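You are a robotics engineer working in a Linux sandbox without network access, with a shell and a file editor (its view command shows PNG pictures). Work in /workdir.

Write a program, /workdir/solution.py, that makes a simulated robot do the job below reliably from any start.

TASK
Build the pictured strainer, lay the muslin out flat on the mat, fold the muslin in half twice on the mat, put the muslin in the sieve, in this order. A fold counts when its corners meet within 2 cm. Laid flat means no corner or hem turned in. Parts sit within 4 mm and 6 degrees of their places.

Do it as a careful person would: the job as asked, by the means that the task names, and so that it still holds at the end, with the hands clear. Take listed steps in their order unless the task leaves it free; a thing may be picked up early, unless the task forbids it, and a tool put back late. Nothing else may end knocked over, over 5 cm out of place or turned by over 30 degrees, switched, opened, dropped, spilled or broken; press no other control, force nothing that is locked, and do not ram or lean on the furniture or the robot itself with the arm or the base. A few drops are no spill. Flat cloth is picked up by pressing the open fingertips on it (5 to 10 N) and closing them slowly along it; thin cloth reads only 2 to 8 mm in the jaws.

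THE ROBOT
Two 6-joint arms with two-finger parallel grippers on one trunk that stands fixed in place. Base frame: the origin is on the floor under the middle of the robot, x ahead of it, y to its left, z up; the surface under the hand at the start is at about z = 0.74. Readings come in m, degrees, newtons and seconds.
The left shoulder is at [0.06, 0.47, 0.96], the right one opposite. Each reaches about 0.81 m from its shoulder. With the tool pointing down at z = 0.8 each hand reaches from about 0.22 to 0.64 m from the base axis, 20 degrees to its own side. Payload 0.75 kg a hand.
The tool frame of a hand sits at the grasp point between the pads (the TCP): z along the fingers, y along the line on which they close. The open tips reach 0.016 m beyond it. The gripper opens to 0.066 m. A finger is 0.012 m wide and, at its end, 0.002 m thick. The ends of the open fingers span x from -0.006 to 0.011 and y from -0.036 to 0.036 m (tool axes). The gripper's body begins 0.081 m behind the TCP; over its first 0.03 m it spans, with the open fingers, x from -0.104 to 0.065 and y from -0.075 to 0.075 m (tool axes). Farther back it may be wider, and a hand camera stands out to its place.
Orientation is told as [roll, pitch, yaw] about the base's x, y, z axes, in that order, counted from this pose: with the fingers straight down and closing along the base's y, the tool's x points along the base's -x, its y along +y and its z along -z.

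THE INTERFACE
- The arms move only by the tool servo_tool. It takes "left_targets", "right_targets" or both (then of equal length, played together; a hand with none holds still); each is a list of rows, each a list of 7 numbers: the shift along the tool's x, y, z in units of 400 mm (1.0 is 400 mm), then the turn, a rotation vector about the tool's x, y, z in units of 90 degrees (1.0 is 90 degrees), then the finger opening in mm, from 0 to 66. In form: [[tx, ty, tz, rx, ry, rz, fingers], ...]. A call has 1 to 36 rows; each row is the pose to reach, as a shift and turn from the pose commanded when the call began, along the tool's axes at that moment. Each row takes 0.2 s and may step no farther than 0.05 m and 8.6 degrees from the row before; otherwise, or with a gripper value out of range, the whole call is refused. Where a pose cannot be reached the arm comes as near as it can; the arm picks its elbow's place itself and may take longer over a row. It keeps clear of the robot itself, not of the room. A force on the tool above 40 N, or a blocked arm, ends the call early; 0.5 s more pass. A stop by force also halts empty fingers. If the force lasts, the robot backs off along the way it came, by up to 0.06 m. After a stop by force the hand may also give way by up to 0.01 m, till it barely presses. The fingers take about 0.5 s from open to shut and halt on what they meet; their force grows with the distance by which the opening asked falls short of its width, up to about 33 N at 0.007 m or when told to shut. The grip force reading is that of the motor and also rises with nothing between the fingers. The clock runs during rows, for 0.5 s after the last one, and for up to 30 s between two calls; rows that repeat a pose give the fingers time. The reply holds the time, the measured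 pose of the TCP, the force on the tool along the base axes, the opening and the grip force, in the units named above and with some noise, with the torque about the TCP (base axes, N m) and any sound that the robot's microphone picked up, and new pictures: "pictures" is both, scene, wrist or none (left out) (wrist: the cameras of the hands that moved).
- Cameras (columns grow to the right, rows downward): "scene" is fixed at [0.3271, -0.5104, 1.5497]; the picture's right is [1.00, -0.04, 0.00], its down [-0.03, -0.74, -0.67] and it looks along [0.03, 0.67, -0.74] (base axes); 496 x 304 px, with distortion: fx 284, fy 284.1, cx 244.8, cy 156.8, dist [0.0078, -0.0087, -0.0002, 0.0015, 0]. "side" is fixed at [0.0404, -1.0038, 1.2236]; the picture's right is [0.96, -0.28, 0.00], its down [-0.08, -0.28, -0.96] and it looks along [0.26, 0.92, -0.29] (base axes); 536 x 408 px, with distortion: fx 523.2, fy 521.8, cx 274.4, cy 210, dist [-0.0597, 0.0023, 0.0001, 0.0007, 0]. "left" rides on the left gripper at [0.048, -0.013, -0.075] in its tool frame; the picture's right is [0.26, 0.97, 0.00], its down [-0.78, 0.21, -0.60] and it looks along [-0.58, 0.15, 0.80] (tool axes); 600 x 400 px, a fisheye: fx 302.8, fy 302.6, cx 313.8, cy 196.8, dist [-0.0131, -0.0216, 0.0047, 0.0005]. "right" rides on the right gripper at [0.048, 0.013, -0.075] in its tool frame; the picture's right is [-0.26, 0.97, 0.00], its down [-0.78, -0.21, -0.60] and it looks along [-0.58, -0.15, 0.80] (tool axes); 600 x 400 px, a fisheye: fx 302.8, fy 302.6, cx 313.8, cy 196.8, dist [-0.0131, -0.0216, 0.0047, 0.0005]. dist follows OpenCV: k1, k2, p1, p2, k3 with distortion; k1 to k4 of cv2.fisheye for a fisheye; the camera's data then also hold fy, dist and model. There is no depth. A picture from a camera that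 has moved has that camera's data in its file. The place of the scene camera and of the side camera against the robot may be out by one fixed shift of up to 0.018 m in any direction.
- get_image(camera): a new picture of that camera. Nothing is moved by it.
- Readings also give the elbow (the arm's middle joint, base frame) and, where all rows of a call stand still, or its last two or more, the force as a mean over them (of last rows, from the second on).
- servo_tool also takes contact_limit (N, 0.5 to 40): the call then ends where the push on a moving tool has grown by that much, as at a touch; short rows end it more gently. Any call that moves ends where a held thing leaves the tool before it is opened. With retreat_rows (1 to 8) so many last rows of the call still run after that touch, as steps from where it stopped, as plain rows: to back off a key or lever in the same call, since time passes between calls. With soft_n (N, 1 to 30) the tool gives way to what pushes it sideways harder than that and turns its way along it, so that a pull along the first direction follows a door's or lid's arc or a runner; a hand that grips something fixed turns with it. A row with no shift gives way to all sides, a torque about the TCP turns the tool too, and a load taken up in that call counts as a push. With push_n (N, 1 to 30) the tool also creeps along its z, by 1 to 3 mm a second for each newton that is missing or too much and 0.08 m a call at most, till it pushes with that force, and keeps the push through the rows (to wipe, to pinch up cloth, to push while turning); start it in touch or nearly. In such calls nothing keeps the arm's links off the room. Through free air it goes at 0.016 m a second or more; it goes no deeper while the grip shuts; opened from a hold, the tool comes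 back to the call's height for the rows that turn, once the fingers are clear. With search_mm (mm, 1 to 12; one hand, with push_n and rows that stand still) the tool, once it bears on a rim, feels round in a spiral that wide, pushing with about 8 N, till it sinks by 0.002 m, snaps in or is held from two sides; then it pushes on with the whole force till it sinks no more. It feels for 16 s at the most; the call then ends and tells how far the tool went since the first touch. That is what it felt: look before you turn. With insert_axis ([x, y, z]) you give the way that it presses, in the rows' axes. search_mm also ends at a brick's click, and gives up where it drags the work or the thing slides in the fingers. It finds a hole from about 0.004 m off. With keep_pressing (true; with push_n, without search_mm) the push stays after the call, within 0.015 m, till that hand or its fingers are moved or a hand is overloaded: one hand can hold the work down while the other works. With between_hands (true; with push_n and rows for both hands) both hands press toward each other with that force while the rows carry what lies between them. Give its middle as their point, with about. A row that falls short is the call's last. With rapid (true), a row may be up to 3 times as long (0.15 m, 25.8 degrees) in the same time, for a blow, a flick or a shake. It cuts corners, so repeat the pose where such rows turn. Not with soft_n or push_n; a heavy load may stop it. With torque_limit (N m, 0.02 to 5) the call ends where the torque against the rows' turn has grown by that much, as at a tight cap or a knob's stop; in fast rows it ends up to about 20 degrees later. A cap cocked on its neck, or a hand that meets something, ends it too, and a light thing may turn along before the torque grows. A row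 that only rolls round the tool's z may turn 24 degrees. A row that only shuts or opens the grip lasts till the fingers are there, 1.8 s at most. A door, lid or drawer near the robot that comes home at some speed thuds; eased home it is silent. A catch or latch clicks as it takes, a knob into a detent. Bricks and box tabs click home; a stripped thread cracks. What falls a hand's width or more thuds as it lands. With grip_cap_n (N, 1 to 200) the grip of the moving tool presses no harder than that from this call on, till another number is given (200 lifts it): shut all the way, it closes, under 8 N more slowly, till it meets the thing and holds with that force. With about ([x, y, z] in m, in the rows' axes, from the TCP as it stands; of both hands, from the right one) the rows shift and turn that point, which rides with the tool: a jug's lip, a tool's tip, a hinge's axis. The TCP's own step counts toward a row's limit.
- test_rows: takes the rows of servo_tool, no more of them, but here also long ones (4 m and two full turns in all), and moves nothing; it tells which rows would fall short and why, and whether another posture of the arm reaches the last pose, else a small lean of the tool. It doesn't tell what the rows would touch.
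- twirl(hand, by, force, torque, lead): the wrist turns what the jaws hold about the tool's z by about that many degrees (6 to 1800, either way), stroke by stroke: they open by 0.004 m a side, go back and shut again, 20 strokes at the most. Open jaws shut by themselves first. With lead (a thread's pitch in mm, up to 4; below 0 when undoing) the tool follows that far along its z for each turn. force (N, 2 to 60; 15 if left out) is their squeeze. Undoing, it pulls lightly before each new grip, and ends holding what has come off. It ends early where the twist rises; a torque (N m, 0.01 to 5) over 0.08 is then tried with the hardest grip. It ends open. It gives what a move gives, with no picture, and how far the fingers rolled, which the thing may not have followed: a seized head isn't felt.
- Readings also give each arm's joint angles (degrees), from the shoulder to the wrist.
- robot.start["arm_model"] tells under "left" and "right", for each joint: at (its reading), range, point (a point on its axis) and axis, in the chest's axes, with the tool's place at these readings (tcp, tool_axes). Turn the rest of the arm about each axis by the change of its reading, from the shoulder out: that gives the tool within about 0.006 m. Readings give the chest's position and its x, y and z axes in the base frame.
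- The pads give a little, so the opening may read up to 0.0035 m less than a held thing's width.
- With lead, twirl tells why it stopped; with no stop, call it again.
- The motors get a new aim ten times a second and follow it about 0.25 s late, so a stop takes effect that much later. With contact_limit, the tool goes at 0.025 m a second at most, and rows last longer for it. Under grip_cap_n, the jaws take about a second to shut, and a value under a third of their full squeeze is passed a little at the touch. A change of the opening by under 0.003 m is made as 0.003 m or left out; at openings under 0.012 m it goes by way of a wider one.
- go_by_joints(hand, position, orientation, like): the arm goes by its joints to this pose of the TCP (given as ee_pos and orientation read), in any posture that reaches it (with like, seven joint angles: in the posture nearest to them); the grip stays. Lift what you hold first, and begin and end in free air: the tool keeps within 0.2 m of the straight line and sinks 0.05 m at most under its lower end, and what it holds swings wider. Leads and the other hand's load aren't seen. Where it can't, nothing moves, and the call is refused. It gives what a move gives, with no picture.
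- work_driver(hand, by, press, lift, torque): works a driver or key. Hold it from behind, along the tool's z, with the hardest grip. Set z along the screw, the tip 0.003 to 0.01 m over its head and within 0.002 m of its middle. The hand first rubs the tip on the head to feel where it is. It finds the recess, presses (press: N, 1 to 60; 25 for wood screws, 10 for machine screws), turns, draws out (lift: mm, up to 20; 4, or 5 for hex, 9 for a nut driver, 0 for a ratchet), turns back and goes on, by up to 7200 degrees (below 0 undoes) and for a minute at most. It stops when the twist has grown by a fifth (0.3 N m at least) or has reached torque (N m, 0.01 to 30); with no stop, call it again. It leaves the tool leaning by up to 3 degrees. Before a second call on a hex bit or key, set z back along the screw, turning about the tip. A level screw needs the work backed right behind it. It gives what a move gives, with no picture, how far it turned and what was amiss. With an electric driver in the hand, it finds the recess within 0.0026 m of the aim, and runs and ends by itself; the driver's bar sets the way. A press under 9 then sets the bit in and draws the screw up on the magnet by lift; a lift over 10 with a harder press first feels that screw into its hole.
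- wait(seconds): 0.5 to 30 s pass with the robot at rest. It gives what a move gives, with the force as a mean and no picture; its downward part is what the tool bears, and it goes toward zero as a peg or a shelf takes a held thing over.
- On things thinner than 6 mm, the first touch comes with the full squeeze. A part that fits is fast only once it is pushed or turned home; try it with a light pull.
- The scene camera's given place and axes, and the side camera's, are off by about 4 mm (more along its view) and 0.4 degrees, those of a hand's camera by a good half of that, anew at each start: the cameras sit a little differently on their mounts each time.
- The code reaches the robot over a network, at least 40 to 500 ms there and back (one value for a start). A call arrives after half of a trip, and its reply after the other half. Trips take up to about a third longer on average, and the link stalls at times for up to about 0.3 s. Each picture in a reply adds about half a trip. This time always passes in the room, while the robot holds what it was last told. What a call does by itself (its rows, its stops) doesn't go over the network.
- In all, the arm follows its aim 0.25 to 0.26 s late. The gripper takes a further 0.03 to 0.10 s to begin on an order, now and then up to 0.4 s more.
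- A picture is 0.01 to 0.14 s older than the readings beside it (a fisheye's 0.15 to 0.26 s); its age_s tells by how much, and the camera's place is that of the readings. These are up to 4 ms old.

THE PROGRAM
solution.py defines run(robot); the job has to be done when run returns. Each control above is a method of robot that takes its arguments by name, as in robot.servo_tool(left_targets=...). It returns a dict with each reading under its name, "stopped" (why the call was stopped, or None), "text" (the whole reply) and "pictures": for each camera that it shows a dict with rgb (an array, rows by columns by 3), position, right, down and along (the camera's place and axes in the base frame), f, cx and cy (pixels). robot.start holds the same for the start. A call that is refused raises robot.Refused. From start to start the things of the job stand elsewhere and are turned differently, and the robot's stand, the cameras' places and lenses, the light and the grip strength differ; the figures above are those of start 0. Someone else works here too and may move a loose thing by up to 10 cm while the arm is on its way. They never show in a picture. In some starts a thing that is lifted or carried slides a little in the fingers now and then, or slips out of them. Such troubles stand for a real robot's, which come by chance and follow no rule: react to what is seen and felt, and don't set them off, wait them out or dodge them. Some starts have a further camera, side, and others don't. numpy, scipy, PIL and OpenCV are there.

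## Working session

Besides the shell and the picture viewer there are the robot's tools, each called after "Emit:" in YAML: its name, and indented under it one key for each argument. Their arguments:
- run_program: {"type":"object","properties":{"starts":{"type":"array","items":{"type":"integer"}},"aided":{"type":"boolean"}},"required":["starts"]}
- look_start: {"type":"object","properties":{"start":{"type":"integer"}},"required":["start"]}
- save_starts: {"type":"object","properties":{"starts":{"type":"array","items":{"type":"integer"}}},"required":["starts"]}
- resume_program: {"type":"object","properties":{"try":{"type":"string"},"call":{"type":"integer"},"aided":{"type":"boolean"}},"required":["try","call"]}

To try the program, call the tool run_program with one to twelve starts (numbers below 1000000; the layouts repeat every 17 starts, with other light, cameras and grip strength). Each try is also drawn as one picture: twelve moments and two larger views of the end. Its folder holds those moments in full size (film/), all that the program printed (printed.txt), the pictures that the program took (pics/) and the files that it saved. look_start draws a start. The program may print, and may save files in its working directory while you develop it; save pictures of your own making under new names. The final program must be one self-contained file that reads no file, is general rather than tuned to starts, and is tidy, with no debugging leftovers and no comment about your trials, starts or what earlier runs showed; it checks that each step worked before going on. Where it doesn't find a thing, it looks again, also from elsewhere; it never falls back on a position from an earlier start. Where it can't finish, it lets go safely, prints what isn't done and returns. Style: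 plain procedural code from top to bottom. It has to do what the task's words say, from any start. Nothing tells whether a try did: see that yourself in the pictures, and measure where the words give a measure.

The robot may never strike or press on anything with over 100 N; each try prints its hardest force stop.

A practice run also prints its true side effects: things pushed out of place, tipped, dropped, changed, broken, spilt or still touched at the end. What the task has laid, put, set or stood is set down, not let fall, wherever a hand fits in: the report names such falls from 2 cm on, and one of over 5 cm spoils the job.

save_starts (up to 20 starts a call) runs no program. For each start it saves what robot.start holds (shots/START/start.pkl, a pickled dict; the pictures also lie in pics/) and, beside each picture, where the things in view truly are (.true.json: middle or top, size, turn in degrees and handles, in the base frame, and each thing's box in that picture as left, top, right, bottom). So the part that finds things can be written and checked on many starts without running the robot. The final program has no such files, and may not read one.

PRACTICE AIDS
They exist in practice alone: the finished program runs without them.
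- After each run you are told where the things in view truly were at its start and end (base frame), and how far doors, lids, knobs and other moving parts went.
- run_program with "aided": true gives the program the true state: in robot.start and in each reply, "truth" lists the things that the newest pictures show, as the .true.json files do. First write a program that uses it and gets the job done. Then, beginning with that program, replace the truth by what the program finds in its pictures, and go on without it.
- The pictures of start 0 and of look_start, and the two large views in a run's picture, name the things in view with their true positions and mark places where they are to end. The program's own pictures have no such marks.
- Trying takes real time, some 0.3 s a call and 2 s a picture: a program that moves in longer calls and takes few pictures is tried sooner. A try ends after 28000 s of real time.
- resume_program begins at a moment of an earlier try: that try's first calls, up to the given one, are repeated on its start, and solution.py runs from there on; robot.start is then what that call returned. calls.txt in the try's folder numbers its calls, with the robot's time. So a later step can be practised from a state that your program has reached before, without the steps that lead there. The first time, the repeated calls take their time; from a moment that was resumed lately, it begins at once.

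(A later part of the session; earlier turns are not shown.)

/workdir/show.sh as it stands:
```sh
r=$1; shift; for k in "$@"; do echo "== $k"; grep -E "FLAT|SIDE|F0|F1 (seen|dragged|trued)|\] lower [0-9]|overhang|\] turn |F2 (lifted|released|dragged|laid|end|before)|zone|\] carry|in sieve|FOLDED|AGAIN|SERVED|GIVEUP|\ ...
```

```bash
cd /workdir && for k in 75 76 77 78 79 80 81 82 83 84 85 86; do echo -n "$k: "; grep -E "BUILT|FLAT|FOLDED|AGAIN|Stopped|mat off" runs/043_start$k/log.txt | sed -e 's/^\[ *[0-9]* *\([0-9]*\)\.[0-9]\]/\1/' | cut -c1-40 | tr '\n' ';'; echo; done; bash show.sh 043 75 76 77 78 79 80
```

```text
75: 352 BUILT;729 FLAT;950 FOLDED;993 AGAIN;995 Stopped: LATE;
76: 352 BUILT;491 FLAT;716 FOLDED;822 mat off [ 6.7318 14.0019 -0.0938];
77: 447 BUILT;609 FLAT;662 AGAIN;807 FLAT;1063 FOLDED;1130 mat off [-0.9955 -0.1316  0.1668];
78: 361 BUILT;605 FLAT;900 FOLDED;1027 AGAIN;1033 Stopped: LATE;
79: 339 BUILT;554 FLAT;767 FOLDED;831 mat off [-0.5753 -0.0985  0.097 ];
80: 334 BUILT;772 FLAT;1084 FOLDED;1183 mat off [4.2733 5.0562 0.1965];
81: 323 BUILT;497 FLAT;643 FOLDED;738 mat off [4.9718 9.242  0.0277];
82: 320 BUILT;548 FLAT;725 FOLDED;787 mat off [-0.6834 -0.4641  0.1453];
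83: 373 BUILT;614 FLAT;776 FOLDED;879 AGAIN;962 Stopped: LATE;
84: 385 BUILT;738 FLAT;1016 FOLDED;1142 AGAIN;1147 Stopped: LATE;
85: 318 BUILT;651 FLAT;845 FOLDED;943 mat off [-0.2668  1.7732 -0.0015];
86: 380 BUILT;739 FLAT;922 FOLDED;992 mat off [-0.9446  2.097   0.0528];
== 75
729 FLAT
729 SIDE 1
729 F0 upper z [6. 8.] lower z [8. 6.] hems 0.243 0.236 open 0.99
748 lifted [0.0084, 0.0086]
772 F1 seen -30 6 10 lz 8 d 31 | -46 2 9 lz 1 d 47 
787 F1 dragged -30 3 10 lz 5 d 31 | -46 2 9 lz 1 d 47 
790 lower 0.2364 
802 F1 dragged 12 -1 16 lz 3 d 18 | -5 3 9 lz 1 d 10 
806 overhang left [ 4.1 -3.2]
806 overhang right [ 1.2 -0.1]
816 F1 dragged 23 -1 13 lz 2 d 25 | 7 4 8 lz 1 d 11 
820 overhang left [14.7 -1.2]
820 overhang right [11.5 3.5]
831 F1 dragged 9 -1 14 lz 3 d 14 | -3 -3 9 lz 1 d 9 
835 overhang left [ 0.2 -2.5]
835 overhang right [0.3 0.7]
835 F1 trued 9 -1 14 lz 3 d 14 | -3 -3 9 lz 1 d 9 
845 F1 dragged 6 -0 12 lz 1 d 13 | -3 -3 8 lz 1 d 8 
855 F1 seen 6 -0 12 lz 1 d 13 | -3 -3 8 lz 1 d 8 
855 turn (-0.008, 0.027, 0.027, 0.0027) 0.6 -0.89 [0.6 0.8 0. ]
855 F2 before L2 2 -13 1 | U2 -0 6 12 | U1-236 1 8 | L1-238 4 1 | spread 239 planar 238
872 lifted [0.0017]
875 F2 lifted L2 2 -13 1 | U2 -0 6 12 | U1-165 3 76 | L1-191 -1 67 | spread 202 planar 191
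875 zone 321 0
887 F2 released L2 2 -13 0 | U2 2 7 11 | U1 5 9 12 | L1 -3 7 14 | spread 16 planar 11
889 overhang left [0.1 1.1]
900 F2 dragged L2 2 -13 0 | U2 2 7 11 | U1 10 10 11 | L1 6 6 18 | spread 20 planar 14
905 overhang left [5. 2.9]
916 F2 dragged L2 2 -13 0 | U2 6 7 10 | U1 17 11 12 | L1 16 8 19 | spread 26 planar 20
920 overhang left [13.7 4.4]
931 F2 dragged L2 6 -9 1 | U2 -2 2 3 | U1 9 6 1 | L1 10 3 8 | spread 13 planar 12
935 overhang left [10. 1.5]
946 F2 dragged L2 6 -9 1 | U2 -3 2 4 | U1 9 6 1 | L1 9 3 8 | spread 13 planar 13
950 overhang left [9. 1.6]
950 FOLDED
960 carry (-0.008, 0.04, 0.04, 0.0042) [-0.6 -0.8 0. ] 0.0 [ -4. 3. -39.] [ 0. -0. -3.]
977 lifted [0.0093]
980 F2 lifted L2 0 -9 1 | U2 2 1 8 | U1 -47 -4 75 | L1 -57 -4 92 | spread 107 planar 58
980 zone 321 277
993 AGAIN
== 76
491 FLAT
491 SIDE 1
491 F0 upper z [1. 3.] lower z [5. 1.] hems 0.247 0.226 open 0.99
512 lifted [0.0015, 0.0015]
536 F1 seen -50 7 1 lz 1 d 51 | -12 6 7 lz 13 d 14 
542 lower 0.2361 
555 F1 dragged -1 6 1 lz 1 d 6 | 15 -3 12 lz 10 d 15 
559 overhang left [1.8 6.2]
559 overhang right [13.8 2.6]
571 F1 dragged 8 2 1 lz 1 d 9 | 5 -1 10 lz 12 d 5 
575 overhang left [9.4 2.4]
575 overhang right [5.7 1.2]
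588 F1 dragged -0 1 1 lz 1 d 1 | 6 -1 10 lz 11 d 6 
592 overhang left [2.2 1.6]
592 overhang right [6.4 0.1]
592 F1 trued -0 1 1 lz 1 d 1 | 6 -1 10 lz 11 d 6 
603 F1 dragged 1 2 1 lz 1 d 2 | 9 -1 9 lz 12 d 10 
613 F1 seen 1 2 1 lz 1 d 2 | 9 -1 9 lz 12 d 10 
613 turn (-0.008, 0.027, 0.027, 0.0027) 0.6 -0.88 [0.6 0.8 0. ]
613 F2 before L2 -4 -1 1 | U2 2 0 1 | U1-236 -2 9 | L1-237 -11 12 | spread 240 planar 240
632 lifted [0.002]
635 F2 lifted L2 -2 -1 1 | U2 1 -0 1 | U1-169 -0 61 | L1-179 -8 60 | spread 190 planar 180
635 zone 319 0
649 F2 released L2 -2 -1 1 | U2 3 1 2 | U1 -10 5 2 | L1 -15 -4 5 | spread 19 planar 18
651 overhang left [ 2.3 -1.6]
663 F2 dragged L2 -2 -1 1 | U2 3 1 2 | U1 -10 5 1 | L1 -7 -3 3 | spread 14 planar 14
667 overhang left [ 1.8 -1.6]
679 F2 dragged L2 -2 -1 1 | U2 3 1 2 | U1 -5 4 2 | L1 1 -6 3 | spread 11 planar 11
683 overhang left [ 3.1 -1.9]
695 F2 dragged L2 -2 -1 1 | U2 4 1 1 | U1 3 5 1 | L1 8 -7 1 | spread 14 planar 14
700 overhang left [10.5 -3.9]
711 F2 dragged L2 -2 -1 1 | U2 2 3 1 | U1 1 7 2 | L1 5 -2 2 | spread 10 planar 10
716 overhang left [ 6.5 -0.2]
716 FOLDED
726 carry (-0.008, 0.04, 0.04, 0.0042) [-0.6 -0.8 0. ] 0.0 [ -4. 3. -34.] [ 0. -0. -10.]
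745 lifted [0.0018]
748 F2 lifted L2 -5 -2 1 | U2 -1 -2 2 | U1 -58 -0 71 | L1 -58 -22 70 | spread 93 planar 62
748 zone 322 293
763 carry (-0.008, 0.048, 0.048, 0.0042) [-0.5 -0.8 0. ] 0.0 [ -4. 2. -32.] [ 0. -0. -10.]
782 lifted [0.0027]
784 F2 lifted L2 -83 -31 64 | U2 -9 8 74 | U1 -15 29 79 | L1 -10 22 79 | spread 36 planar 33
784 zone 321 0
803 F2 laid L2 125 275120 | U2 -13 1122 | U1 -26 10130 | L1 -17 2126 | spread 30 planar 28
818 in sieve 0.56 0.0 209.3462 254.9534 9881
818 F2 end L2 124 280120 | U2 -11 0120 | U1 -22 7120 | L1 -10 2120 | spread 23 planar 23
== 77
609 FLAT
609 SIDE 1
609 F0 upper z [2. 2.] lower z [17. 2.] hems 0.237 0.239 open 0.98
634 lifted [0.0016, 0.0019]
656 F1 seen -41 -1 2 lz 1 d 41 | -74 16 3 lz 1 d 76 
662 AGAIN
688 lifted [0.0019, 0.0006]
702 lifted [0.0022]
781 lifted [0.0013, 0.0016]
807 FLAT
807 SIDE 1
807 F0 upper z [ 1. -3.] lower z [5. 1.] hems 0.232 0.237 open 0.99
829 lifted [0.0016, 0.0016]
851 F1 seen -61 -31 1 lz 1 d 69 | -44 -5 2 lz 7 d 45 
857 lower 0.2335 
870 F1 dragged -19 -30 6 lz 1 d 36 | -19 2 2 lz 7 d 20 
874 overhang left [0.2 0.2]
874 overhang right [1.6 1. ]
887 F1 dragged -9 -29 6 lz 1 d 31 | -12 5 3 lz 7 d 13 
891 overhang left [ 8.8 -22.8]
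891 overhang right [ 2.7 -1. ]
906 F1 dragged -22 -8 6 lz 1 d 24 | 16 -23 1 lz 7 d 29 
920 F1 dragged -22 -8 7 lz 1 d 24 | 24 -27 1 lz 7 d 37 
924 overhang left [-0.6 -0.8]
924 overhang right [ 10.8 -20.8]
938 F1 dragged -19 -16 7 lz 1 d 25 | 23 -28 1 lz 7 d 36 
942 overhang left [ 3.8 -4.2]
942 overhang right [ 19. -15.1]
956 F1 dragged -21 -22 5 lz 1 d 30 | 9 -16 1 lz 7 d 19 
960 overhang left [ 0.5 -0.9]
960 overhang right [2.1 0.9]
960 F1 trued -21 -22 5 lz 1 d 30 | 9 -16 1 lz 7 d 19 
971 F1 dragged -23 -23 6 lz 1 d 33 | 11 -7 1 lz 7 d 15 
981 F1 seen -23 -23 6 lz 1 d 33 | 11 -7 1 lz 7 d 15 
981 turn (-0.008, 0.027, 0.027, 0.0027) 0.6 -0.89 [0.7 0.7 0. ]
981 F2 before L2 1 1 1 | U2 -21 -24 6 | U1-233 3 1 | L1-240 -9 7 | spread 240 planar 240
999 lifted [0.0019]
1002 F2 lifted L2 1 1 1 | U2 -21 -23 6 | U1-188 -6 66 | L1-180 -10 67 | spread 199 planar 188
1002 zone 323 0
1015 F2 released L2 1 1 1 | U2 -21 -23 4 | U1 -0 -3 17 | L1 -7 -7 6 | spread 32 planar 31
1018 overhang left [ 1. -2.6]
1029 F2 dragged L2 1 1 1 | U2 -20 -23 3 | U1 1 -2 17 | L1 -7 -6 6 | spread 32 planar 30
1033 overhang left [ 2. -3.6]
1044 F2 dragged L2 1 1 1 | U2 -17 -21 3 | U1 9 2 9 | L1 1 -6 5 | spread 36 planar 35
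1048 overhang left [ 8.3 -2. ]
1060 F2 dragged L2 1 1 1 | U2 -20 -21 4 | U1 6 3 7 | L1 -4 -3 3 | spread 36 planar 36
1063 overhang left [5.7 1.2]
1063 FOLDED
1074 carry (-0.008, 0.04, 0.04, 0.0042) [-0.7 -0.7 0. ] 0.0 [ -4. 3. -43.] [ 0. -0. -1.]
1092 lifted [0.0026]
1094 F2 lifted L2 -55 -8 71 | U2 -15 -14 51 | U1 -23 7 76 | L1 -20 3 73 | spread 34 planar 24
1094 zone 320 0
1112 F2 laid L2 65 306122 | U2 -23 -34131 | U1 -21 -1134 | L1 -21 -10133 | spread 42 planar 41
1126 in sieve 0.57 0.0 193.5724 254.9634 9926
1126 F2 end L2 65 306120 | U2 -23 -34129 | U1 -21 -2123 | L1 -21 -11123 | spread 42 planar 41
== 78
605 FLAT
605 SIDE 1
605 F0 upper z [1. 4.] lower z [ 6. 10.] hems 0.239 0.244 open 0.99
624 lifted [0.0016, 0.0018]
654 F1 seen -57 -12 1 lz 1 d 58 | -69 9 6 lz 1 d 70 
659 lower 0.243 
671 F1 dragged -15 -11 3 lz 1 d 19 | -21 9 8 lz 1 d 23 
675 overhang left [0.1 0.6]
675 overhang right [0.1 0.6]
685 F1 dragged -0 -11 5 lz 1 d 12 | -11 7 11 lz 1 d 16 
689 overhang left [ 0. -0.]
689 overhang right [ 0. -0.4]
699 F1 dragged 9 -11 4 lz 1 d 15 | 1 6 5 lz 1 d 8 
703 overhang left [ 8.5 -11.8]
703 overhang right [ 2.8 -1.5]
714 F1 dragged 1 -5 3 lz 1 d 5 | 7 2 4 lz 1 d 7 
717 overhang left [ 0.3 -0. ]
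717 overhang right [ 5.9 -5.9]
730 F1 dragged -1 -7 4 lz 1 d 8 | 1 1 5 lz 1 d 4 
734 overhang left [-0.7 0.6]
734 overhang right [0.6 1. ]
734 F1 trued -1 -7 4 lz 1 d 8 | 1 1 5 lz 1 d 4 
744 F1 dragged -3 -8 3 lz 1 d 9 | 1 -0 4 lz 1 d 3 
761 F1 seen -3 -8 3 lz 1 d 9 | 1 -0 4 lz 1 d 3 
761 turn (-0.008, 0.027, 0.027, 0.0027) -0.1 0.84 [0.6 0.8 0. ]
761 F2 before L2 4 -2 1 | U2 -8 -3 3 | U1-247 -3 4 | L1-247 -5 1 | spread 247 planar 247
779 lifted [0.0014]
781 F2 lifted L2 5 -2 1 | U2 -8 -3 3 | U1-186 -4 65 | L1-246 -8 1 | spread 246 planar 246
781 zone 321 292
810 turn (-0.008, 0.033, 0.033, 0.0027) 0.6 -0.87 [0.6 0.8 0. ]
810 F2 before L2 4 -3 1 | U2 -8 -3 3 | U1-243 -5 4 | L1-246 -4 1 | spread 246 planar 246
826 lifted [0.0023]
829 F2 lifted L2 6 -4 1 | U2 -14 1 3 | U1-180 -4 75 | L1-187 -8 74 | spread 201 planar 187
829 zone 323 0
841 F2 released L2 6 -4 1 | U2 -6 1 1 | U1 -9 2 18 | L1 -16 -1 25 | spread 29 planar 16
843 overhang left [ 1.2 -2.4]
853 F2 dragged L2 6 -4 1 | U2 -6 1 1 | U1 3 3 17 | L1 -5 1 24 | spread 24 planar 9
857 overhang left [3.1 3.6]
867 F2 dragged L2 6 -4 0 | U2 -6 1 1 | U1 13 4 14 | L1 6 7 22 | spread 25 planar 20
871 overhang left [14.5 3.9]
882 F2 dragged L2 6 -4 1 | U2 -8 0 1 | U1 7 2 10 | L1 4 3 20 | spread 23 planar 15
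886 overhang left [10.2 0.2]
896 F2 dragged L2 6 -4 1 | U2 -8 1 1 | U1 6 2 9 | L1 3 5 19 | spread 22 planar 14
900 overhang left [9.2 2.3]
900 FOLDED
910 carry (-0.008, 0.04, 0.04, 0.0042) [-0.6 -0.8 0. ] 0.0 [ -4. 3. -36.] [ 0. -0. -7.]
927 lifted [0.0024]
929 F2 lifted L2 -0 -6 1 | U2 -3 1 3 | U1 -53 -1 69 | L1 -78 -1 85 | spread 115 planar 78
929 zone 319 239
947 carry (-0.008, 0.048, 0.048, 0.0042) [-0.6 -0.8 0. ] 0.0 [ -4. 2. -35.] [ 0. -0. -7.]
964 lifted [0.0022]
967 F2 lifted L2 -1 -6 1 | U2 -3 0 2 | U1 -42 -15 80 | L1 -54 6 95 | spread 109 planar 54
967 zone 319 116
983 F2 laid L2 -29 162 69 | U2 0 9 83 | U1 163 82120 | L1 149 90137 | spread 190 planar 183
997 in sieve 0.57 0.053 184.8211 249.1732 10066
997 F2 end L2 -29 161 67 | U2 1 8 80 | U1 164 86120 | L1 149 90134 | spread 193 planar 185
1013 lifted [0.0017]
1027 AGAIN
== 79
554 FLAT
554 SIDE 1
554 F0 upper z [ 1. 14.] lower z [1. 5.] hems 0.238 0.239 open 0.98
573 lifted [0.0019, 0.0079]
597 F1 seen -40 6 2 lz 8 d 40 | -53 -10 13 lz 1 d 56 
603 lower 0.24 
615 F1 dragged -6 7 2 lz 8 d 11 | -2 -11 13 lz 1 d 16 
619 overhang left [0.1 0. ]
619 overhang right [0.1 0.2]
630 F1 dragged -7 4 3 lz 8 d 9 | 8 -11 14 lz 1 d 19 
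634 overhang left [1.7 2. ]
634 overhang right [ 7.9 -12.9]
645 F1 dragged 13 2 1 lz 8 d 15 | 3 -9 15 lz 1 d 17 
649 overhang left [10.3 4.9]
649 overhang right [ 0.9 -0.5]
662 F1 dragged 8 -1 1 lz 8 d 11 | 1 -12 16 lz 1 d 19 
665 overhang left [5. 2.8]
665 overhang right [0.5 0.2]
665 F1 trued 8 -1 1 lz 8 d 11 | 1 -12 16 lz 1 d 19 
676 F1 dragged 10 1 3 lz 8 d 11 | -1 -8 11 lz 1 d 13 
685 F1 seen 10 1 3 lz 8 d 11 | -1 -8 11 lz 1 d 13 
685 turn (-0.008, 0.027, 0.027, 0.0027) 0.6 -0.86 [0.6 0.8 0. ]
685 F2 before L2 -11 -3 8 | U2 1 10 3 | U1-234 2 11 | L1-243 4 1 | spread 244 planar 244
703 lifted [0.0018]
705 F2 lifted L2 -11 -3 8 | U2 1 10 3 | U1-169 3 75 | L1-182 -3 67 | spread 195 planar 184
705 zone 318 0
719 F2 released L2 -10 -3 8 | U2 1 11 5 | U1 -3 7 17 | L1 -6 3 13 | spread 13 planar 11
721 overhang left [0.5 0.4]
732 F2 dragged L2 -8 -1 6 | U2 2 10 5 | U1 0 6 16 | L1 3 -1 12 | spread 14 planar 12
736 overhang left [1.1 1. ]
747 F2 dragged L2 -7 1 3 | U2 1 8 4 | U1 6 5 12 | L1 11 -1 11 | spread 15 planar 13
751 overhang left [ 8.6 -2.9]
762 F2 dragged L2 -7 1 2 | U2 1 8 1 | U1 4 7 9 | L1 6 -0 8 | spread 12 planar 10
767 overhang left [5.5 0.6]
767 FOLDED
776 carry (-0.008, 0.04, 0.04, 0.0042) [-0.6 -0.8 0. ] 0.0 [ -4. 3. -34.] [ 0. -0. 2.]
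794 lifted [0.003]
797 F2 lifted L2 -61 -13 69 | U2 0 3 70 | U1 -8 1 79 | L1 -6 -2 80 | spread 13 planar 9
797 zone 321 3
814 F2 laid L2 73 268123 | U2 -6 6124 | U1 2 4124 | L1 9 -1125 | spread 16 planar 16
828 in sieve 0.6 0.0 192.9696 254.9365 10196
828 F2 end L2 73 268122 | U2 -6 6123 | U1 4 5124 | L1 10 -0123 | spread 17 planar 17
== 80
772 FLAT
772 SIDE 1
772 F0 upper z [5. 1.] lower z [11. 7.] hems 0.239 0.241 open 0.97
793 lifted [0.002, 0.0083]
815 F1 seen -46 -7 8 lz 1 d 47 | -55 -2 2 lz 4 d 55 
821 lower 0.2438 
835 F1 dragged -7 -8 12 lz 1 d 16 | -11 1 2 lz 3 d 11 
839 overhang left [ 0.4 -0. ]
839 overhang right [ 1.4 -0.4]
850 F1 dragged 5 -10 14 lz 1 d 17 | -1 1 2 lz 1 d 1 
854 overhang left [ 4.2 -7.2]
854 overhang right [ 3.8 -0.2]
867 F1 dragged 16 -9 10 lz 1 d 21 | 9 -0 1 lz 2 d 9 
871 overhang left [15.4 -4.2]
871 overhang right [14.5 -0.3]
882 F1 dragged 3 -8 16 lz 1 d 17 | -2 -3 2 lz 1 d 4 
886 overhang left [2.3 1.2]
886 overhang right [ 3.5 -1.6]
886 F1 trued 3 -8 16 lz 1 d 17 | -2 -3 2 lz 1 d 4 
897 F1 dragged 3 -8 14 lz 1 d 15 | 1 -3 2 lz 1 d 3 
907 F1 seen 3 -8 14 lz 1 d 15 | 1 -3 2 lz 1 d 3 
907 turn (-0.008, 0.027, 0.027, 0.0027) 0.6 -0.89 [0.6 0.8 0. ]
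907 F2 before L2 5 3 1 | U2 -8 3 14 | U1-244 1 2 | L1-247 -1 1 | spread 247 planar 247
926 lifted [0.0015]
929 F2 lifted L2 7 2 1 | U2 -10 5 13 | U1-203 -4 73 | L1-246 0 3 | spread 246 planar 246
929 zone 319 311
946 turn (-0.008, 0.033, 0.033, 0.0027) 0.6 -0.89 [0.7 0.8 0. ]
946 F2 before L2 5 2 1 | U2 -9 6 13 | U1-246 0 1 | L1-246 -4 2 | spread 246 planar 246
966 lifted [0.0015]
969 F2 lifted L2 6 2 1 | U2 -10 5 13 | U1-186 1 77 | L1-244 -6 2 | spread 244 planar 244
969 zone 318 283
987 turn (-0.008, 0.036, 0.036, 0.0027) 0.6 -0.89 [0.7 0.7 0. ]
987 F2 before L2 5 2 1 | U2 -10 5 13 | U1-243 2 1 | L1-246 -7 2 | spread 246 planar 246
1006 lifted [0.002]
1009 F2 lifted L2 5 2 1 | U2 -9 5 13 | U1-167 5 75 | L1-188 -15 68 | spread 201 planar 189
1009 zone 321 0
1021 F2 released L2 5 2 1 | U2 -6 5 9 | U1 -12 12 16 | L1 -19 -5 20 | spread 27 planar 19
1024 overhang left [ 0.4 -1.5]
1035 F2 dragged L2 5 3 1 | U2 -4 6 3 | U1 -1 12 15 | L1 -7 0 14 | spread 19 planar 13
1039 overhang left [4.3 5.2]
1050 F2 dragged L2 5 3 0 | U2 -4 6 1 | U1 10 14 10 | L1 4 3 11 | spread 20 planar 17
1054 overhang left [13.7 8.4]
1065 F2 dragged L2 5 3 1 | U2 -6 2 1 | U1 7 10 9 | L1 1 -1 9 | spread 17 planar 15
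1069 overhang left [11.2 3.1]
1079 F2 dragged L2 5 3 1 | U2 -7 3 1 | U1 6 10 9 | L1 -2 -3 9 | spread 16 planar 15
1084 overhang left [9.4 3.8]
1084 FOLDED
1094 carry (-0.008, 0.04, 0.04, 0.0042) [-0.6 -0.8 0. ] 0.0 [ -4. 3. -40.] [ 0. -0. -0.]
1111 lifted [0.002]
1114 F2 lifted L2 1 2 1 | U2 -8 3 12 | U1 -73 3 75 | L1 -75 -7 76 | spread 106 planar 75
1114 zone 318 304
1128 carry (-0.008, 0.048, 0.048, 0.0042) [-0.7 -0.8 0. ] 0.0 [ -3. 3. -41.] [ 0. -0. -0.]
1145 lifted [0.0037]
1148 F2 lifted L2 -75 -15 82 | U2 -12 15 84 | U1 -22 25 88 | L1 -27 12 86 | spread 34 planar 33
1148 zone 320 0
1165 F2 laid L2 59 317120 | U2 -18 3129 | U1 -22 11134 | L1 -12 -3147 | spread 30 planar 25
1180 in sieve 0.59 0.0 185.6997 253.6312 10273
1180 F2 end L2 59 321119 | U2 -18 0123 | U1 -20 9129 | L1 -9 -0131 | spread 24 planar 22
```

```bash
cd /workdir && bash show.sh 043 81 82 83 84 85 86
```

```text
== 81
497 FLAT
497 SIDE 1
497 F0 upper z [9. 1.] lower z [1. 1.] hems 0.236 0.239 open 0.99
516 lifted [0.0017, 0.0019]
540 F1 seen -52 14 11 lz 4 d 55 | -26 -20 1 lz 4 d 33 
545 lower 0.2385 
557 F1 dragged -5 12 12 lz 2 d 17 | 10 -21 1 lz 4 d 23 
561 overhang left [0.6 9.3]
561 overhang right [ 12.7 -17.3]
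572 F1 dragged 5 3 11 lz 2 d 10 | -0 -13 2 lz 3 d 13 
575 overhang left [7.1 2.2]
575 overhang right [ 2.5 -3.3]
587 F1 dragged -0 1 11 lz 3 d 8 | 0 -14 2 lz 3 d 14 
590 overhang left [2. 1.7]
590 overhang right [ 2.3 -2.2]
590 F1 trued -0 1 11 lz 3 d 8 | 0 -14 2 lz 3 d 14 
600 F1 dragged -0 4 9 lz 2 d 8 | 3 -10 2 lz 4 d 11 
609 F1 seen -0 4 9 lz 2 d 8 | 3 -10 2 lz 4 d 11 
609 turn (-0.008, 0.027, 0.027, 0.0027) 0.6 -0.86 [0.6 0.8 0. ]
609 F2 before L2 -2 -1 2 | U2 4 -1 9 | U1-231 -3 2 | L1-242 -6 4 | spread 246 planar 246
626 lifted [0.0019]
629 F2 lifted L2 1 -1 2 | U2 3 -1 10 | U1-173 -7 78 | L1-175 -5 65 | spread 189 planar 179
629 zone 319 0
641 F2 released L2 1 -1 1 | U2 7 1 3 | U1 1 2 7 | L1 -6 -1 4 | spread 13 planar 13
643 overhang left [ 6.3 -0.4]
643 FOLDED
653 carry (-0.008, 0.04, 0.04, 0.0042) [-0.6 -0.8 0. ] 0.0 [ -4. 3. -37.] [ 0. -0. -2.]
670 lifted [0.0029]
672 F2 lifted L2 -1 -2 4 | U2 -64 -1 77 | U1 -69 3 76 | L1 -70 0 79 | spread 102 planar 70
672 zone 320 320
685 carry (-0.008, 0.048, 0.048, 0.0042) [-0.6 -0.8 0. ] 0.0 [ -3. 3. -39.] [ 0. -0. -2.]
702 lifted [0.0049]
705 F2 lifted L2 -79 -3 70 | U2 -2 -0 66 | U1 5 0 77 | L1 9 -5 86 | spread 23 planar 12
705 zone 320 8
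721 F2 laid L2 81 275120 | U2 2 -2121 | U1 1 -1125 | L1 5 2128 | spread 9 planar 5
735 in sieve 0.57 0.0 162.0442 232.4588 10162
735 F2 end L2 81 275120 | U2 2 -2121 | U1 1 -1125 | L1 4 3126 | spread 8 planar 6
== 82
548 FLAT
548 SIDE 1
548 F0 upper z [6. 1.] lower z [1. 1.] hems 0.232 0.239 open 0.98
567 lifted [0.0015, 0.0084]
589 F1 seen -22 -10 7 lz 11 d 24 | -55 6 1 lz 11 d 56 
594 lower 0.2336 
606 F1 dragged 15 -14 9 lz 1 d 22 | -10 4 2 lz 9 d 13 
610 overhang left [15.1 -7.2]
610 overhang right [2.1 2.9]
620 F1 dragged 4 -10 9 lz 1 d 13 | -1 2 7 lz 6 d 2 
624 overhang left [4.8 2. ]
624 overhang right [7.5 0.8]
638 F1 dragged 4 -10 9 lz 1 d 14 | -11 -8 2 lz 10 d 15 
641 overhang left [4.8 2. ]
641 overhang right [1.2 1.9]
641 F1 trued 4 -10 9 lz 1 d 14 | -11 -8 2 lz 10 d 15 
651 F1 dragged 2 -10 8 lz 1 d 12 | -10 -8 2 lz 8 d 14 
661 F1 seen 2 -10 8 lz 1 d 12 | -10 -8 2 lz 8 d 14 
661 turn (-0.008, 0.027, 0.027, 0.0027) 0.6 -0.86 [0.7 0.7 0. ]
661 F2 before L2 7 -4 1 | U2 -10 2 8 | U1-234 -8 2 | L1-243 1 8 | spread 243 planar 243
677 lifted [0.0019]
680 F2 lifted L2 7 -4 1 | U2 -10 2 8 | U1-172 -4 68 | L1-181 -1 64 | spread 191 planar 181
680 zone 320 0
693 F2 released L2 7 -5 1 | U2 -10 3 4 | U1 0 0 9 | L1 -4 3 5 | spread 11 planar 10
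695 overhang left [ 5.3 -5.6]
706 F2 dragged L2 7 -5 1 | U2 -8 4 4 | U1 4 1 8 | L1 0 4 3 | spread 13 planar 12
710 overhang left [ 9.7 -3.9]
721 F2 dragged L2 7 -5 1 | U2 -12 6 3 | U1 1 6 7 | L1 -7 10 3 | spread 13 planar 13
725 overhang left [ 6.2 -0.5]
725 FOLDED
735 carry (-0.008, 0.04, 0.04, 0.0042) [-0.6 -0.8 0. ] 0.0 [ -4. 3. -39.] [ 0. -0. 2.]
751 lifted [0.0027]
754 F2 lifted L2 -51 -25 63 | U2 -19 12 80 | U1 -20 9 90 | L1 -14 19 87 | spread 35 planar 24
754 zone 321 0
770 F2 laid L2 88 290119 | U2 -10 3126 | U1 0 1135 | L1 -5 7127 | spread 16 planar 11
784 in sieve 0.6 0.0 171.9059 237.6717 10241
784 F2 end L2 88 293120 | U2 -9 -1121 | U1 3 -2127 | L1 -4 4121 | spread 13 planar 12
== 83
614 FLAT
614 SIDE 1
614 F0 upper z [4. 8.] lower z [7. 1.] hems 0.247 0.24 open 0.99
633 lifted [0.0084, 0.0018]
661 F1 seen -37 9 4 lz 1 d 38 | -17 -1 10 lz 13 d 17 
666 lower 0.2363 
678 F1 dragged 5 8 3 lz 1 d 9 | 19 -6 10 lz 9 d 20 
681 overhang left [7.9 8.1]
681 overhang right [17.5 -2.7]
692 F1 dragged 1 -2 5 lz 1 d 5 | 2 -2 9 lz 11 d 4 
695 overhang left [3.5 0.3]
695 overhang right [1.1 1.8]
695 F1 trued 1 -2 5 lz 1 d 5 | 2 -2 9 lz 11 d 4 
704 F1 dragged 2 -1 5 lz 1 d 4 | 2 -4 9 lz 9 d 5 
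712 F1 seen 2 -1 5 lz 1 d 4 | 2 -4 9 lz 9 d 5 
712 turn (-0.008, 0.027, 0.027, 0.0027) 0.6 -0.86 [0.6 0.8 0. ]
712 F2 before L2 1 -2 1 | U2 -1 2 5 | U1-238 -1 9 | L1-242 -3 9 | spread 242 planar 242
729 lifted [0.0018]
731 F2 lifted L2 3 -3 1 | U2 -1 3 5 | U1-168 -2 76 | L1-176 -6 75 | spread 191 planar 176
731 zone 321 0
744 F2 released L2 3 -2 1 | U2 1 1 2 | U1 -0 4 2 | L1 -6 2 4 | spread 7 planar 7
746 overhang left [ 4.8 -1.2]
757 F2 dragged L2 3 -2 0 | U2 6 -1 1 | U1 7 2 1 | L1 2 0 3 | spread 8 planar 8
761 overhang left [10.1 0. ]
772 F2 dragged L2 3 -2 0 | U2 3 -0 1 | U1 6 2 2 | L1 -3 2 4 | spread 9 planar 9
776 overhang left [ 7.9 -0.8]
776 FOLDED
785 carry (-0.008, 0.04, 0.04, 0.0042) [-0.6 -0.8 0. ] 0.0 [ -4. 3. -38.] [ 0. -0. 0.]
802 lifted [0.0028]
805 F2 lifted L2 -2 -10 4 | U2 -64 4 75 | U1 -59 3 82 | L1 -70 4 78 | spread 102 planar 70
805 zone 320 297
818 carry (-0.008, 0.048, 0.048, 0.0042) [-0.6 -0.8 0. ] 0.0 [ -4. 2. -35.] [ 0. -0. 0.]
836 lifted [0.0024]
838 F2 lifted L2 -14 -6 1 | U2 -64 -0 79 | U1 -66 4 78 | L1 -71 6 71 | spread 102 planar 72
838 zone 321 321
851 carry (-0.008, 0.034, 0.034, 0.0042) [-0.5 -0.8 0. ] 0.0 [ -5. 3. -33.] [ 0. -0. 0.]
868 lifted [0.0018]
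871 F2 lifted L2 -17 -8 1 | U2 -63 2 72 | U1 -60 11 62 | L1 -67 9 68 | spread 95 planar 67
871 zone 321 321
879 AGAIN
906 lifted [0.0018]
937 lifted [0.0018, 0.0018]
== 84
738 FLAT
738 SIDE 1
738 F0 upper z [6. 1.] lower z [ 7. 17.] hems 0.236 0.238 open 0.98
763 lifted [0.0071, 0.0016]
788 F1 seen -33 -17 6 lz 1 d 37 | -80 13 1 lz 1 d 82 
794 lower 0.2412 
808 F1 dragged 5 -17 6 lz 1 d 19 | -29 11 1 lz 1 d 31 
813 overhang left [ 0. -8.8]
813 overhang right [1.9 0.4]
825 F1 dragged 17 -18 5 lz 1 d 25 | -21 10 1 lz 1 d 23 
829 overhang left [ 11.5 -19.9]
829 overhang right [3. 1.4]
842 F1 dragged 4 -12 8 lz 1 d 15 | -15 3 1 lz 1 d 15 
846 overhang left [ 0.5 -6.7]
846 overhang right [3.3 0.4]
862 F1 dragged 6 -13 7 lz 1 d 16 | -6 2 1 lz 1 d 6 
866 overhang left [ 0.6 -6.8]
866 overhang right [3.5 0.4]
882 F1 dragged 8 -11 7 lz 1 d 15 | 4 0 1 lz 1 d 4 
886 overhang left [ 3.9 -14.1]
886 overhang right [11.5 3. ]
899 F1 dragged 3 0 5 lz 1 d 5 | -9 -8 4 lz 1 d 12 
903 overhang left [ 0.8 -2.7]
903 overhang right [2.9 1.4]
903 F1 trued 3 0 5 lz 1 d 5 | -9 -8 4 lz 1 d 12 
915 F1 dragged 2 1 6 lz 1 d 5 | -5 -5 3 lz 1 d 7 
926 F1 seen 2 1 6 lz 1 d 5 | -5 -5 3 lz 1 d 7 
926 turn (-0.008, 0.027, 0.027, 0.0027) 0.6 -0.89 [0.7 0.7 0. ]
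926 F2 before L2 9 -11 1 | U2 1 2 6 | U1-241 5 3 | L1-246 9 1 | spread 247 planar 247
946 lifted [0.0016]
949 F2 lifted L2 9 -11 1 | U2 1 2 6 | U1-188 4 76 | L1-200 -1 68 | spread 211 planar 201
949 zone 318 0
964 F2 released L2 9 -11 1 | U2 1 3 1 | U1 3 14 5 | L1 -3 11 15 | spread 18 planar 14
966 overhang left [4. 4.7]
978 F2 dragged L2 9 -11 1 | U2 1 3 1 | U1 4 14 5 | L1 4 10 14 | spread 17 planar 15
983 overhang left [4.3 3.6]
995 F2 dragged L2 9 -11 1 | U2 1 3 1 | U1 4 14 5 | L1 7 9 16 | spread 19 planar 15
999 overhang left [8.5 1.4]
1012 F2 dragged L2 9 -11 1 | U2 1 1 1 | U1 4 13 5 | L1 5 9 12 | spread 15 planar 13
1016 overhang left [5.4 2.4]
1016 FOLDED
1027 carry (-0.008, 0.04, 0.04, 0.0042) [-0.7 -0.7 0. ] 0.0 [ -4. 3. -44.] [ 0. -0. -84.]
1047 lifted [0.008]
1050 F2 lifted L2 -1 -14 1 | U2 -2 4 8 | U1 -59 0 85 | L1 -73 4 92 | spread 117 planar 73
1050 zone 319 319
1066 carry (-0.008, 0.048, 0.048, 0.0042) [-0.7 -0.7 0. ] 0.0 [ -3. 3. -45.] [ 0. -0. -84.]
1085 lifted [0.0021]
1088 F2 lifted L2 -1 -13 1 | U2 -2 3 5 | U1 -50 4 75 | L1 -49 6 81 | spread 94 planar 50
1088 zone 323 323
1108 carry (-0.008, 0.034, 0.034, 0.0042) [-0.7 -0.7 0. ] 0.0 [ -4. 4. -44.] [ 0. -0. -84.]
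1128 lifted [0.003]
1131 F2 lifted L2 -4 -12 0 | U2 19 4 4 | U1 -13 10 74 | L1 -17 14 83 | spread 87 planar 37
1131 zone 321 156
1142 AGAIN
== 85
651 FLAT
651 SIDE 1
651 F0 upper z [13. 2.] lower z [1. 1.] hems 0.236 0.238 open 0.98
670 lifted [0.002, 0.002]
693 F1 seen -54 -5 13 lz 11 d 54 | -45 7 3 lz 10 d 46 
699 lower 0.2373 
711 F1 dragged -2 -4 16 lz 11 d 6 | 1 6 10 lz 10 d 6 
715 overhang left [-0. -5.7]
715 overhang right [2.4 4. ]
725 F1 dragged 8 -5 17 lz 7 d 13 | 11 4 15 lz 9 d 13 
729 overhang left [11.4 -8.5]
729 overhang right [10.1 5.8]
740 F1 dragged -5 4 15 lz 9 d 8 | 12 -3 10 lz 10 d 12 
744 overhang left [ 0.6 -3.6]
744 overhang right [ 7.2 -1.4]
757 F1 dragged -6 1 15 lz 9 d 8 | 8 -3 10 lz 10 d 8 
761 overhang left [ 0.8 -4.6]
761 overhang right [ 2.6 -1.1]
761 F1 trued -6 1 15 lz 9 d 8 | 8 -3 10 lz 10 d 8 
773 F1 dragged -6 1 15 lz 9 d 8 | 5 -8 6 lz 6 d 9 
782 F1 seen -6 1 15 lz 9 d 8 | 5 -8 6 lz 6 d 9 
782 turn (-0.008, 0.027, 0.027, 0.0027) 0.6 -0.88 [0.7 0.8 0. ]
782 F2 before L2 -3 -6 9 | U2 1 -6 15 | U1-233 6 6 | L1-240 1 6 | spread 241 planar 241
799 lifted [0.0018]
801 F2 lifted L2 -2 -6 9 | U2 0 -6 15 | U1-169 1 84 | L1-169 1 77 | spread 185 planar 169
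801 zone 321 0
814 F2 released L2 -2 -6 8 | U2 4 -3 10 | U1 4 9 11 | L1 -1 9 9 | spread 13 planar 13
816 overhang left [-0.7 4.1]
826 F2 dragged L2 -1 -4 1 | U2 5 -4 3 | U1 15 8 2 | L1 10 8 3 | spread 17 planar 17
830 overhang left [11.2 6. ]
841 F2 dragged L2 -1 -4 1 | U2 2 -6 2 | U1 13 5 2 | L1 9 4 3 | spread 15 planar 15
845 overhang left [8.7 2.8]
845 FOLDED
855 carry (-0.008, 0.04, 0.04, 0.0042) [-0.7 -0.8 0. ] 0.0 [ -4. 3. -41.] [ 0. -0. 1.]
872 lifted [0.002]
875 F2 lifted L2 -6 -6 7 | U2 -1 -3 10 | U1 -40 1 73 | L1 -41 -16 82 | spread 87 planar 44
875 zone 319 312
887 carry (-0.008, 0.048, 0.048, 0.0042) [-0.7 -0.7 0. ] 0.0 [ -3. 3. -43.] [ 0. -0. 1.]
904 lifted [0.0034]
907 F2 lifted L2 -73 -13 72 | U2 -1 -2 74 | U1 1 3 81 | L1 6 -2 82 | spread 12 planar 7
907 zone 319 34
925 F2 laid L2 79 259119 | U2 0 0120 | U1 5 8124 | L1 15 9120 | spread 17 planar 17
940 in sieve 0.61 0.0 203.2177 254.9338 10250
940 F2 end L2 79 259119 | U2 0 0120 | U1 5 10122 | L1 10 14119 | spread 17 planar 17
== 86
739 FLAT
739 SIDE 1
739 F0 upper z [8. 7.] lower z [1. 9.] hems 0.236 0.234 open 0.99
765 lifted [0.0019, 0.0022]
789 F1 seen -19 -16 11 lz 19 d 26 | -56 20 7 lz 1 d 59 
805 F1 dragged -24 -22 11 lz 14 d 32 | -54 17 7 lz 1 d 57 
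808 lower 0.2327 
822 F1 dragged 17 -22 10 lz 13 d 28 | -9 17 6 lz 1 d 20 
826 overhang left [ 13.9 -13. ]
826 overhang right [3.5 1.8]
838 F1 dragged -1 -11 13 lz 12 d 11 | -0 5 12 lz 1 d 12 
842 overhang left [0.8 1.8]
842 overhang right [5.5 5.8]
858 F1 dragged -1 -12 12 lz 12 d 12 | -3 -9 15 lz 1 d 17 
862 overhang left [1.1 0.1]
862 overhang right [3.2 2. ]
862 F1 trued -1 -12 12 lz 12 d 12 | -3 -9 15 lz 1 d 17 
873 F1 dragged 1 -9 9 lz 11 d 9 | -1 -9 11 lz 1 d 14 
883 F1 seen 1 -9 9 lz 11 d 9 | -1 -9 11 lz 1 d 14 
883 turn (-0.008, 0.027, 0.027, 0.0027) 0.5 -0.73 [0.7 0.7 0. ]
883 F2 before L2 -1 0 11 | U2 -9 1 9 | U1-233 0 11 | L1-242 1 1 | spread 242 planar 242
903 lifted [0.0019]
905 F2 lifted L2 -1 0 11 | U2 -9 1 9 | U1-160 -7 87 | L1-194 -15 64 | spread 202 planar 195
905 zone 320 0
920 F2 released L2 2 1 1 | U2 -8 0 3 | U1 6 5 1 | L1 -13 0 27 | spread 33 planar 20
922 overhang left [6.9 3.8]
922 FOLDED
933 carry (-0.008, 0.04, 0.04, 0.0042) [-0.6 -0.8 0. ] 0.0 [ -4. 3. -37.] [ 0. -0. 2.]
952 lifted [0.0033]
955 F2 lifted L2 -67 -17 79 | U2 1 2 79 | U1 11 -5 75 | L1 -21 8 94 | spread 39 planar 34
955 zone 320 37
973 F2 laid L2 80 255128 | U2 -2 -1128 | U1 5 7121 | L1 -4 -9155 | spread 38 planar 18
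989 in sieve 0.61 0.0 202.652 254.9591 10091
989 F2 end L2 82 257120 | U2 -2 -1121 | U1 7 6120 | L1 -5 6143 | spread 26 planar 12
```

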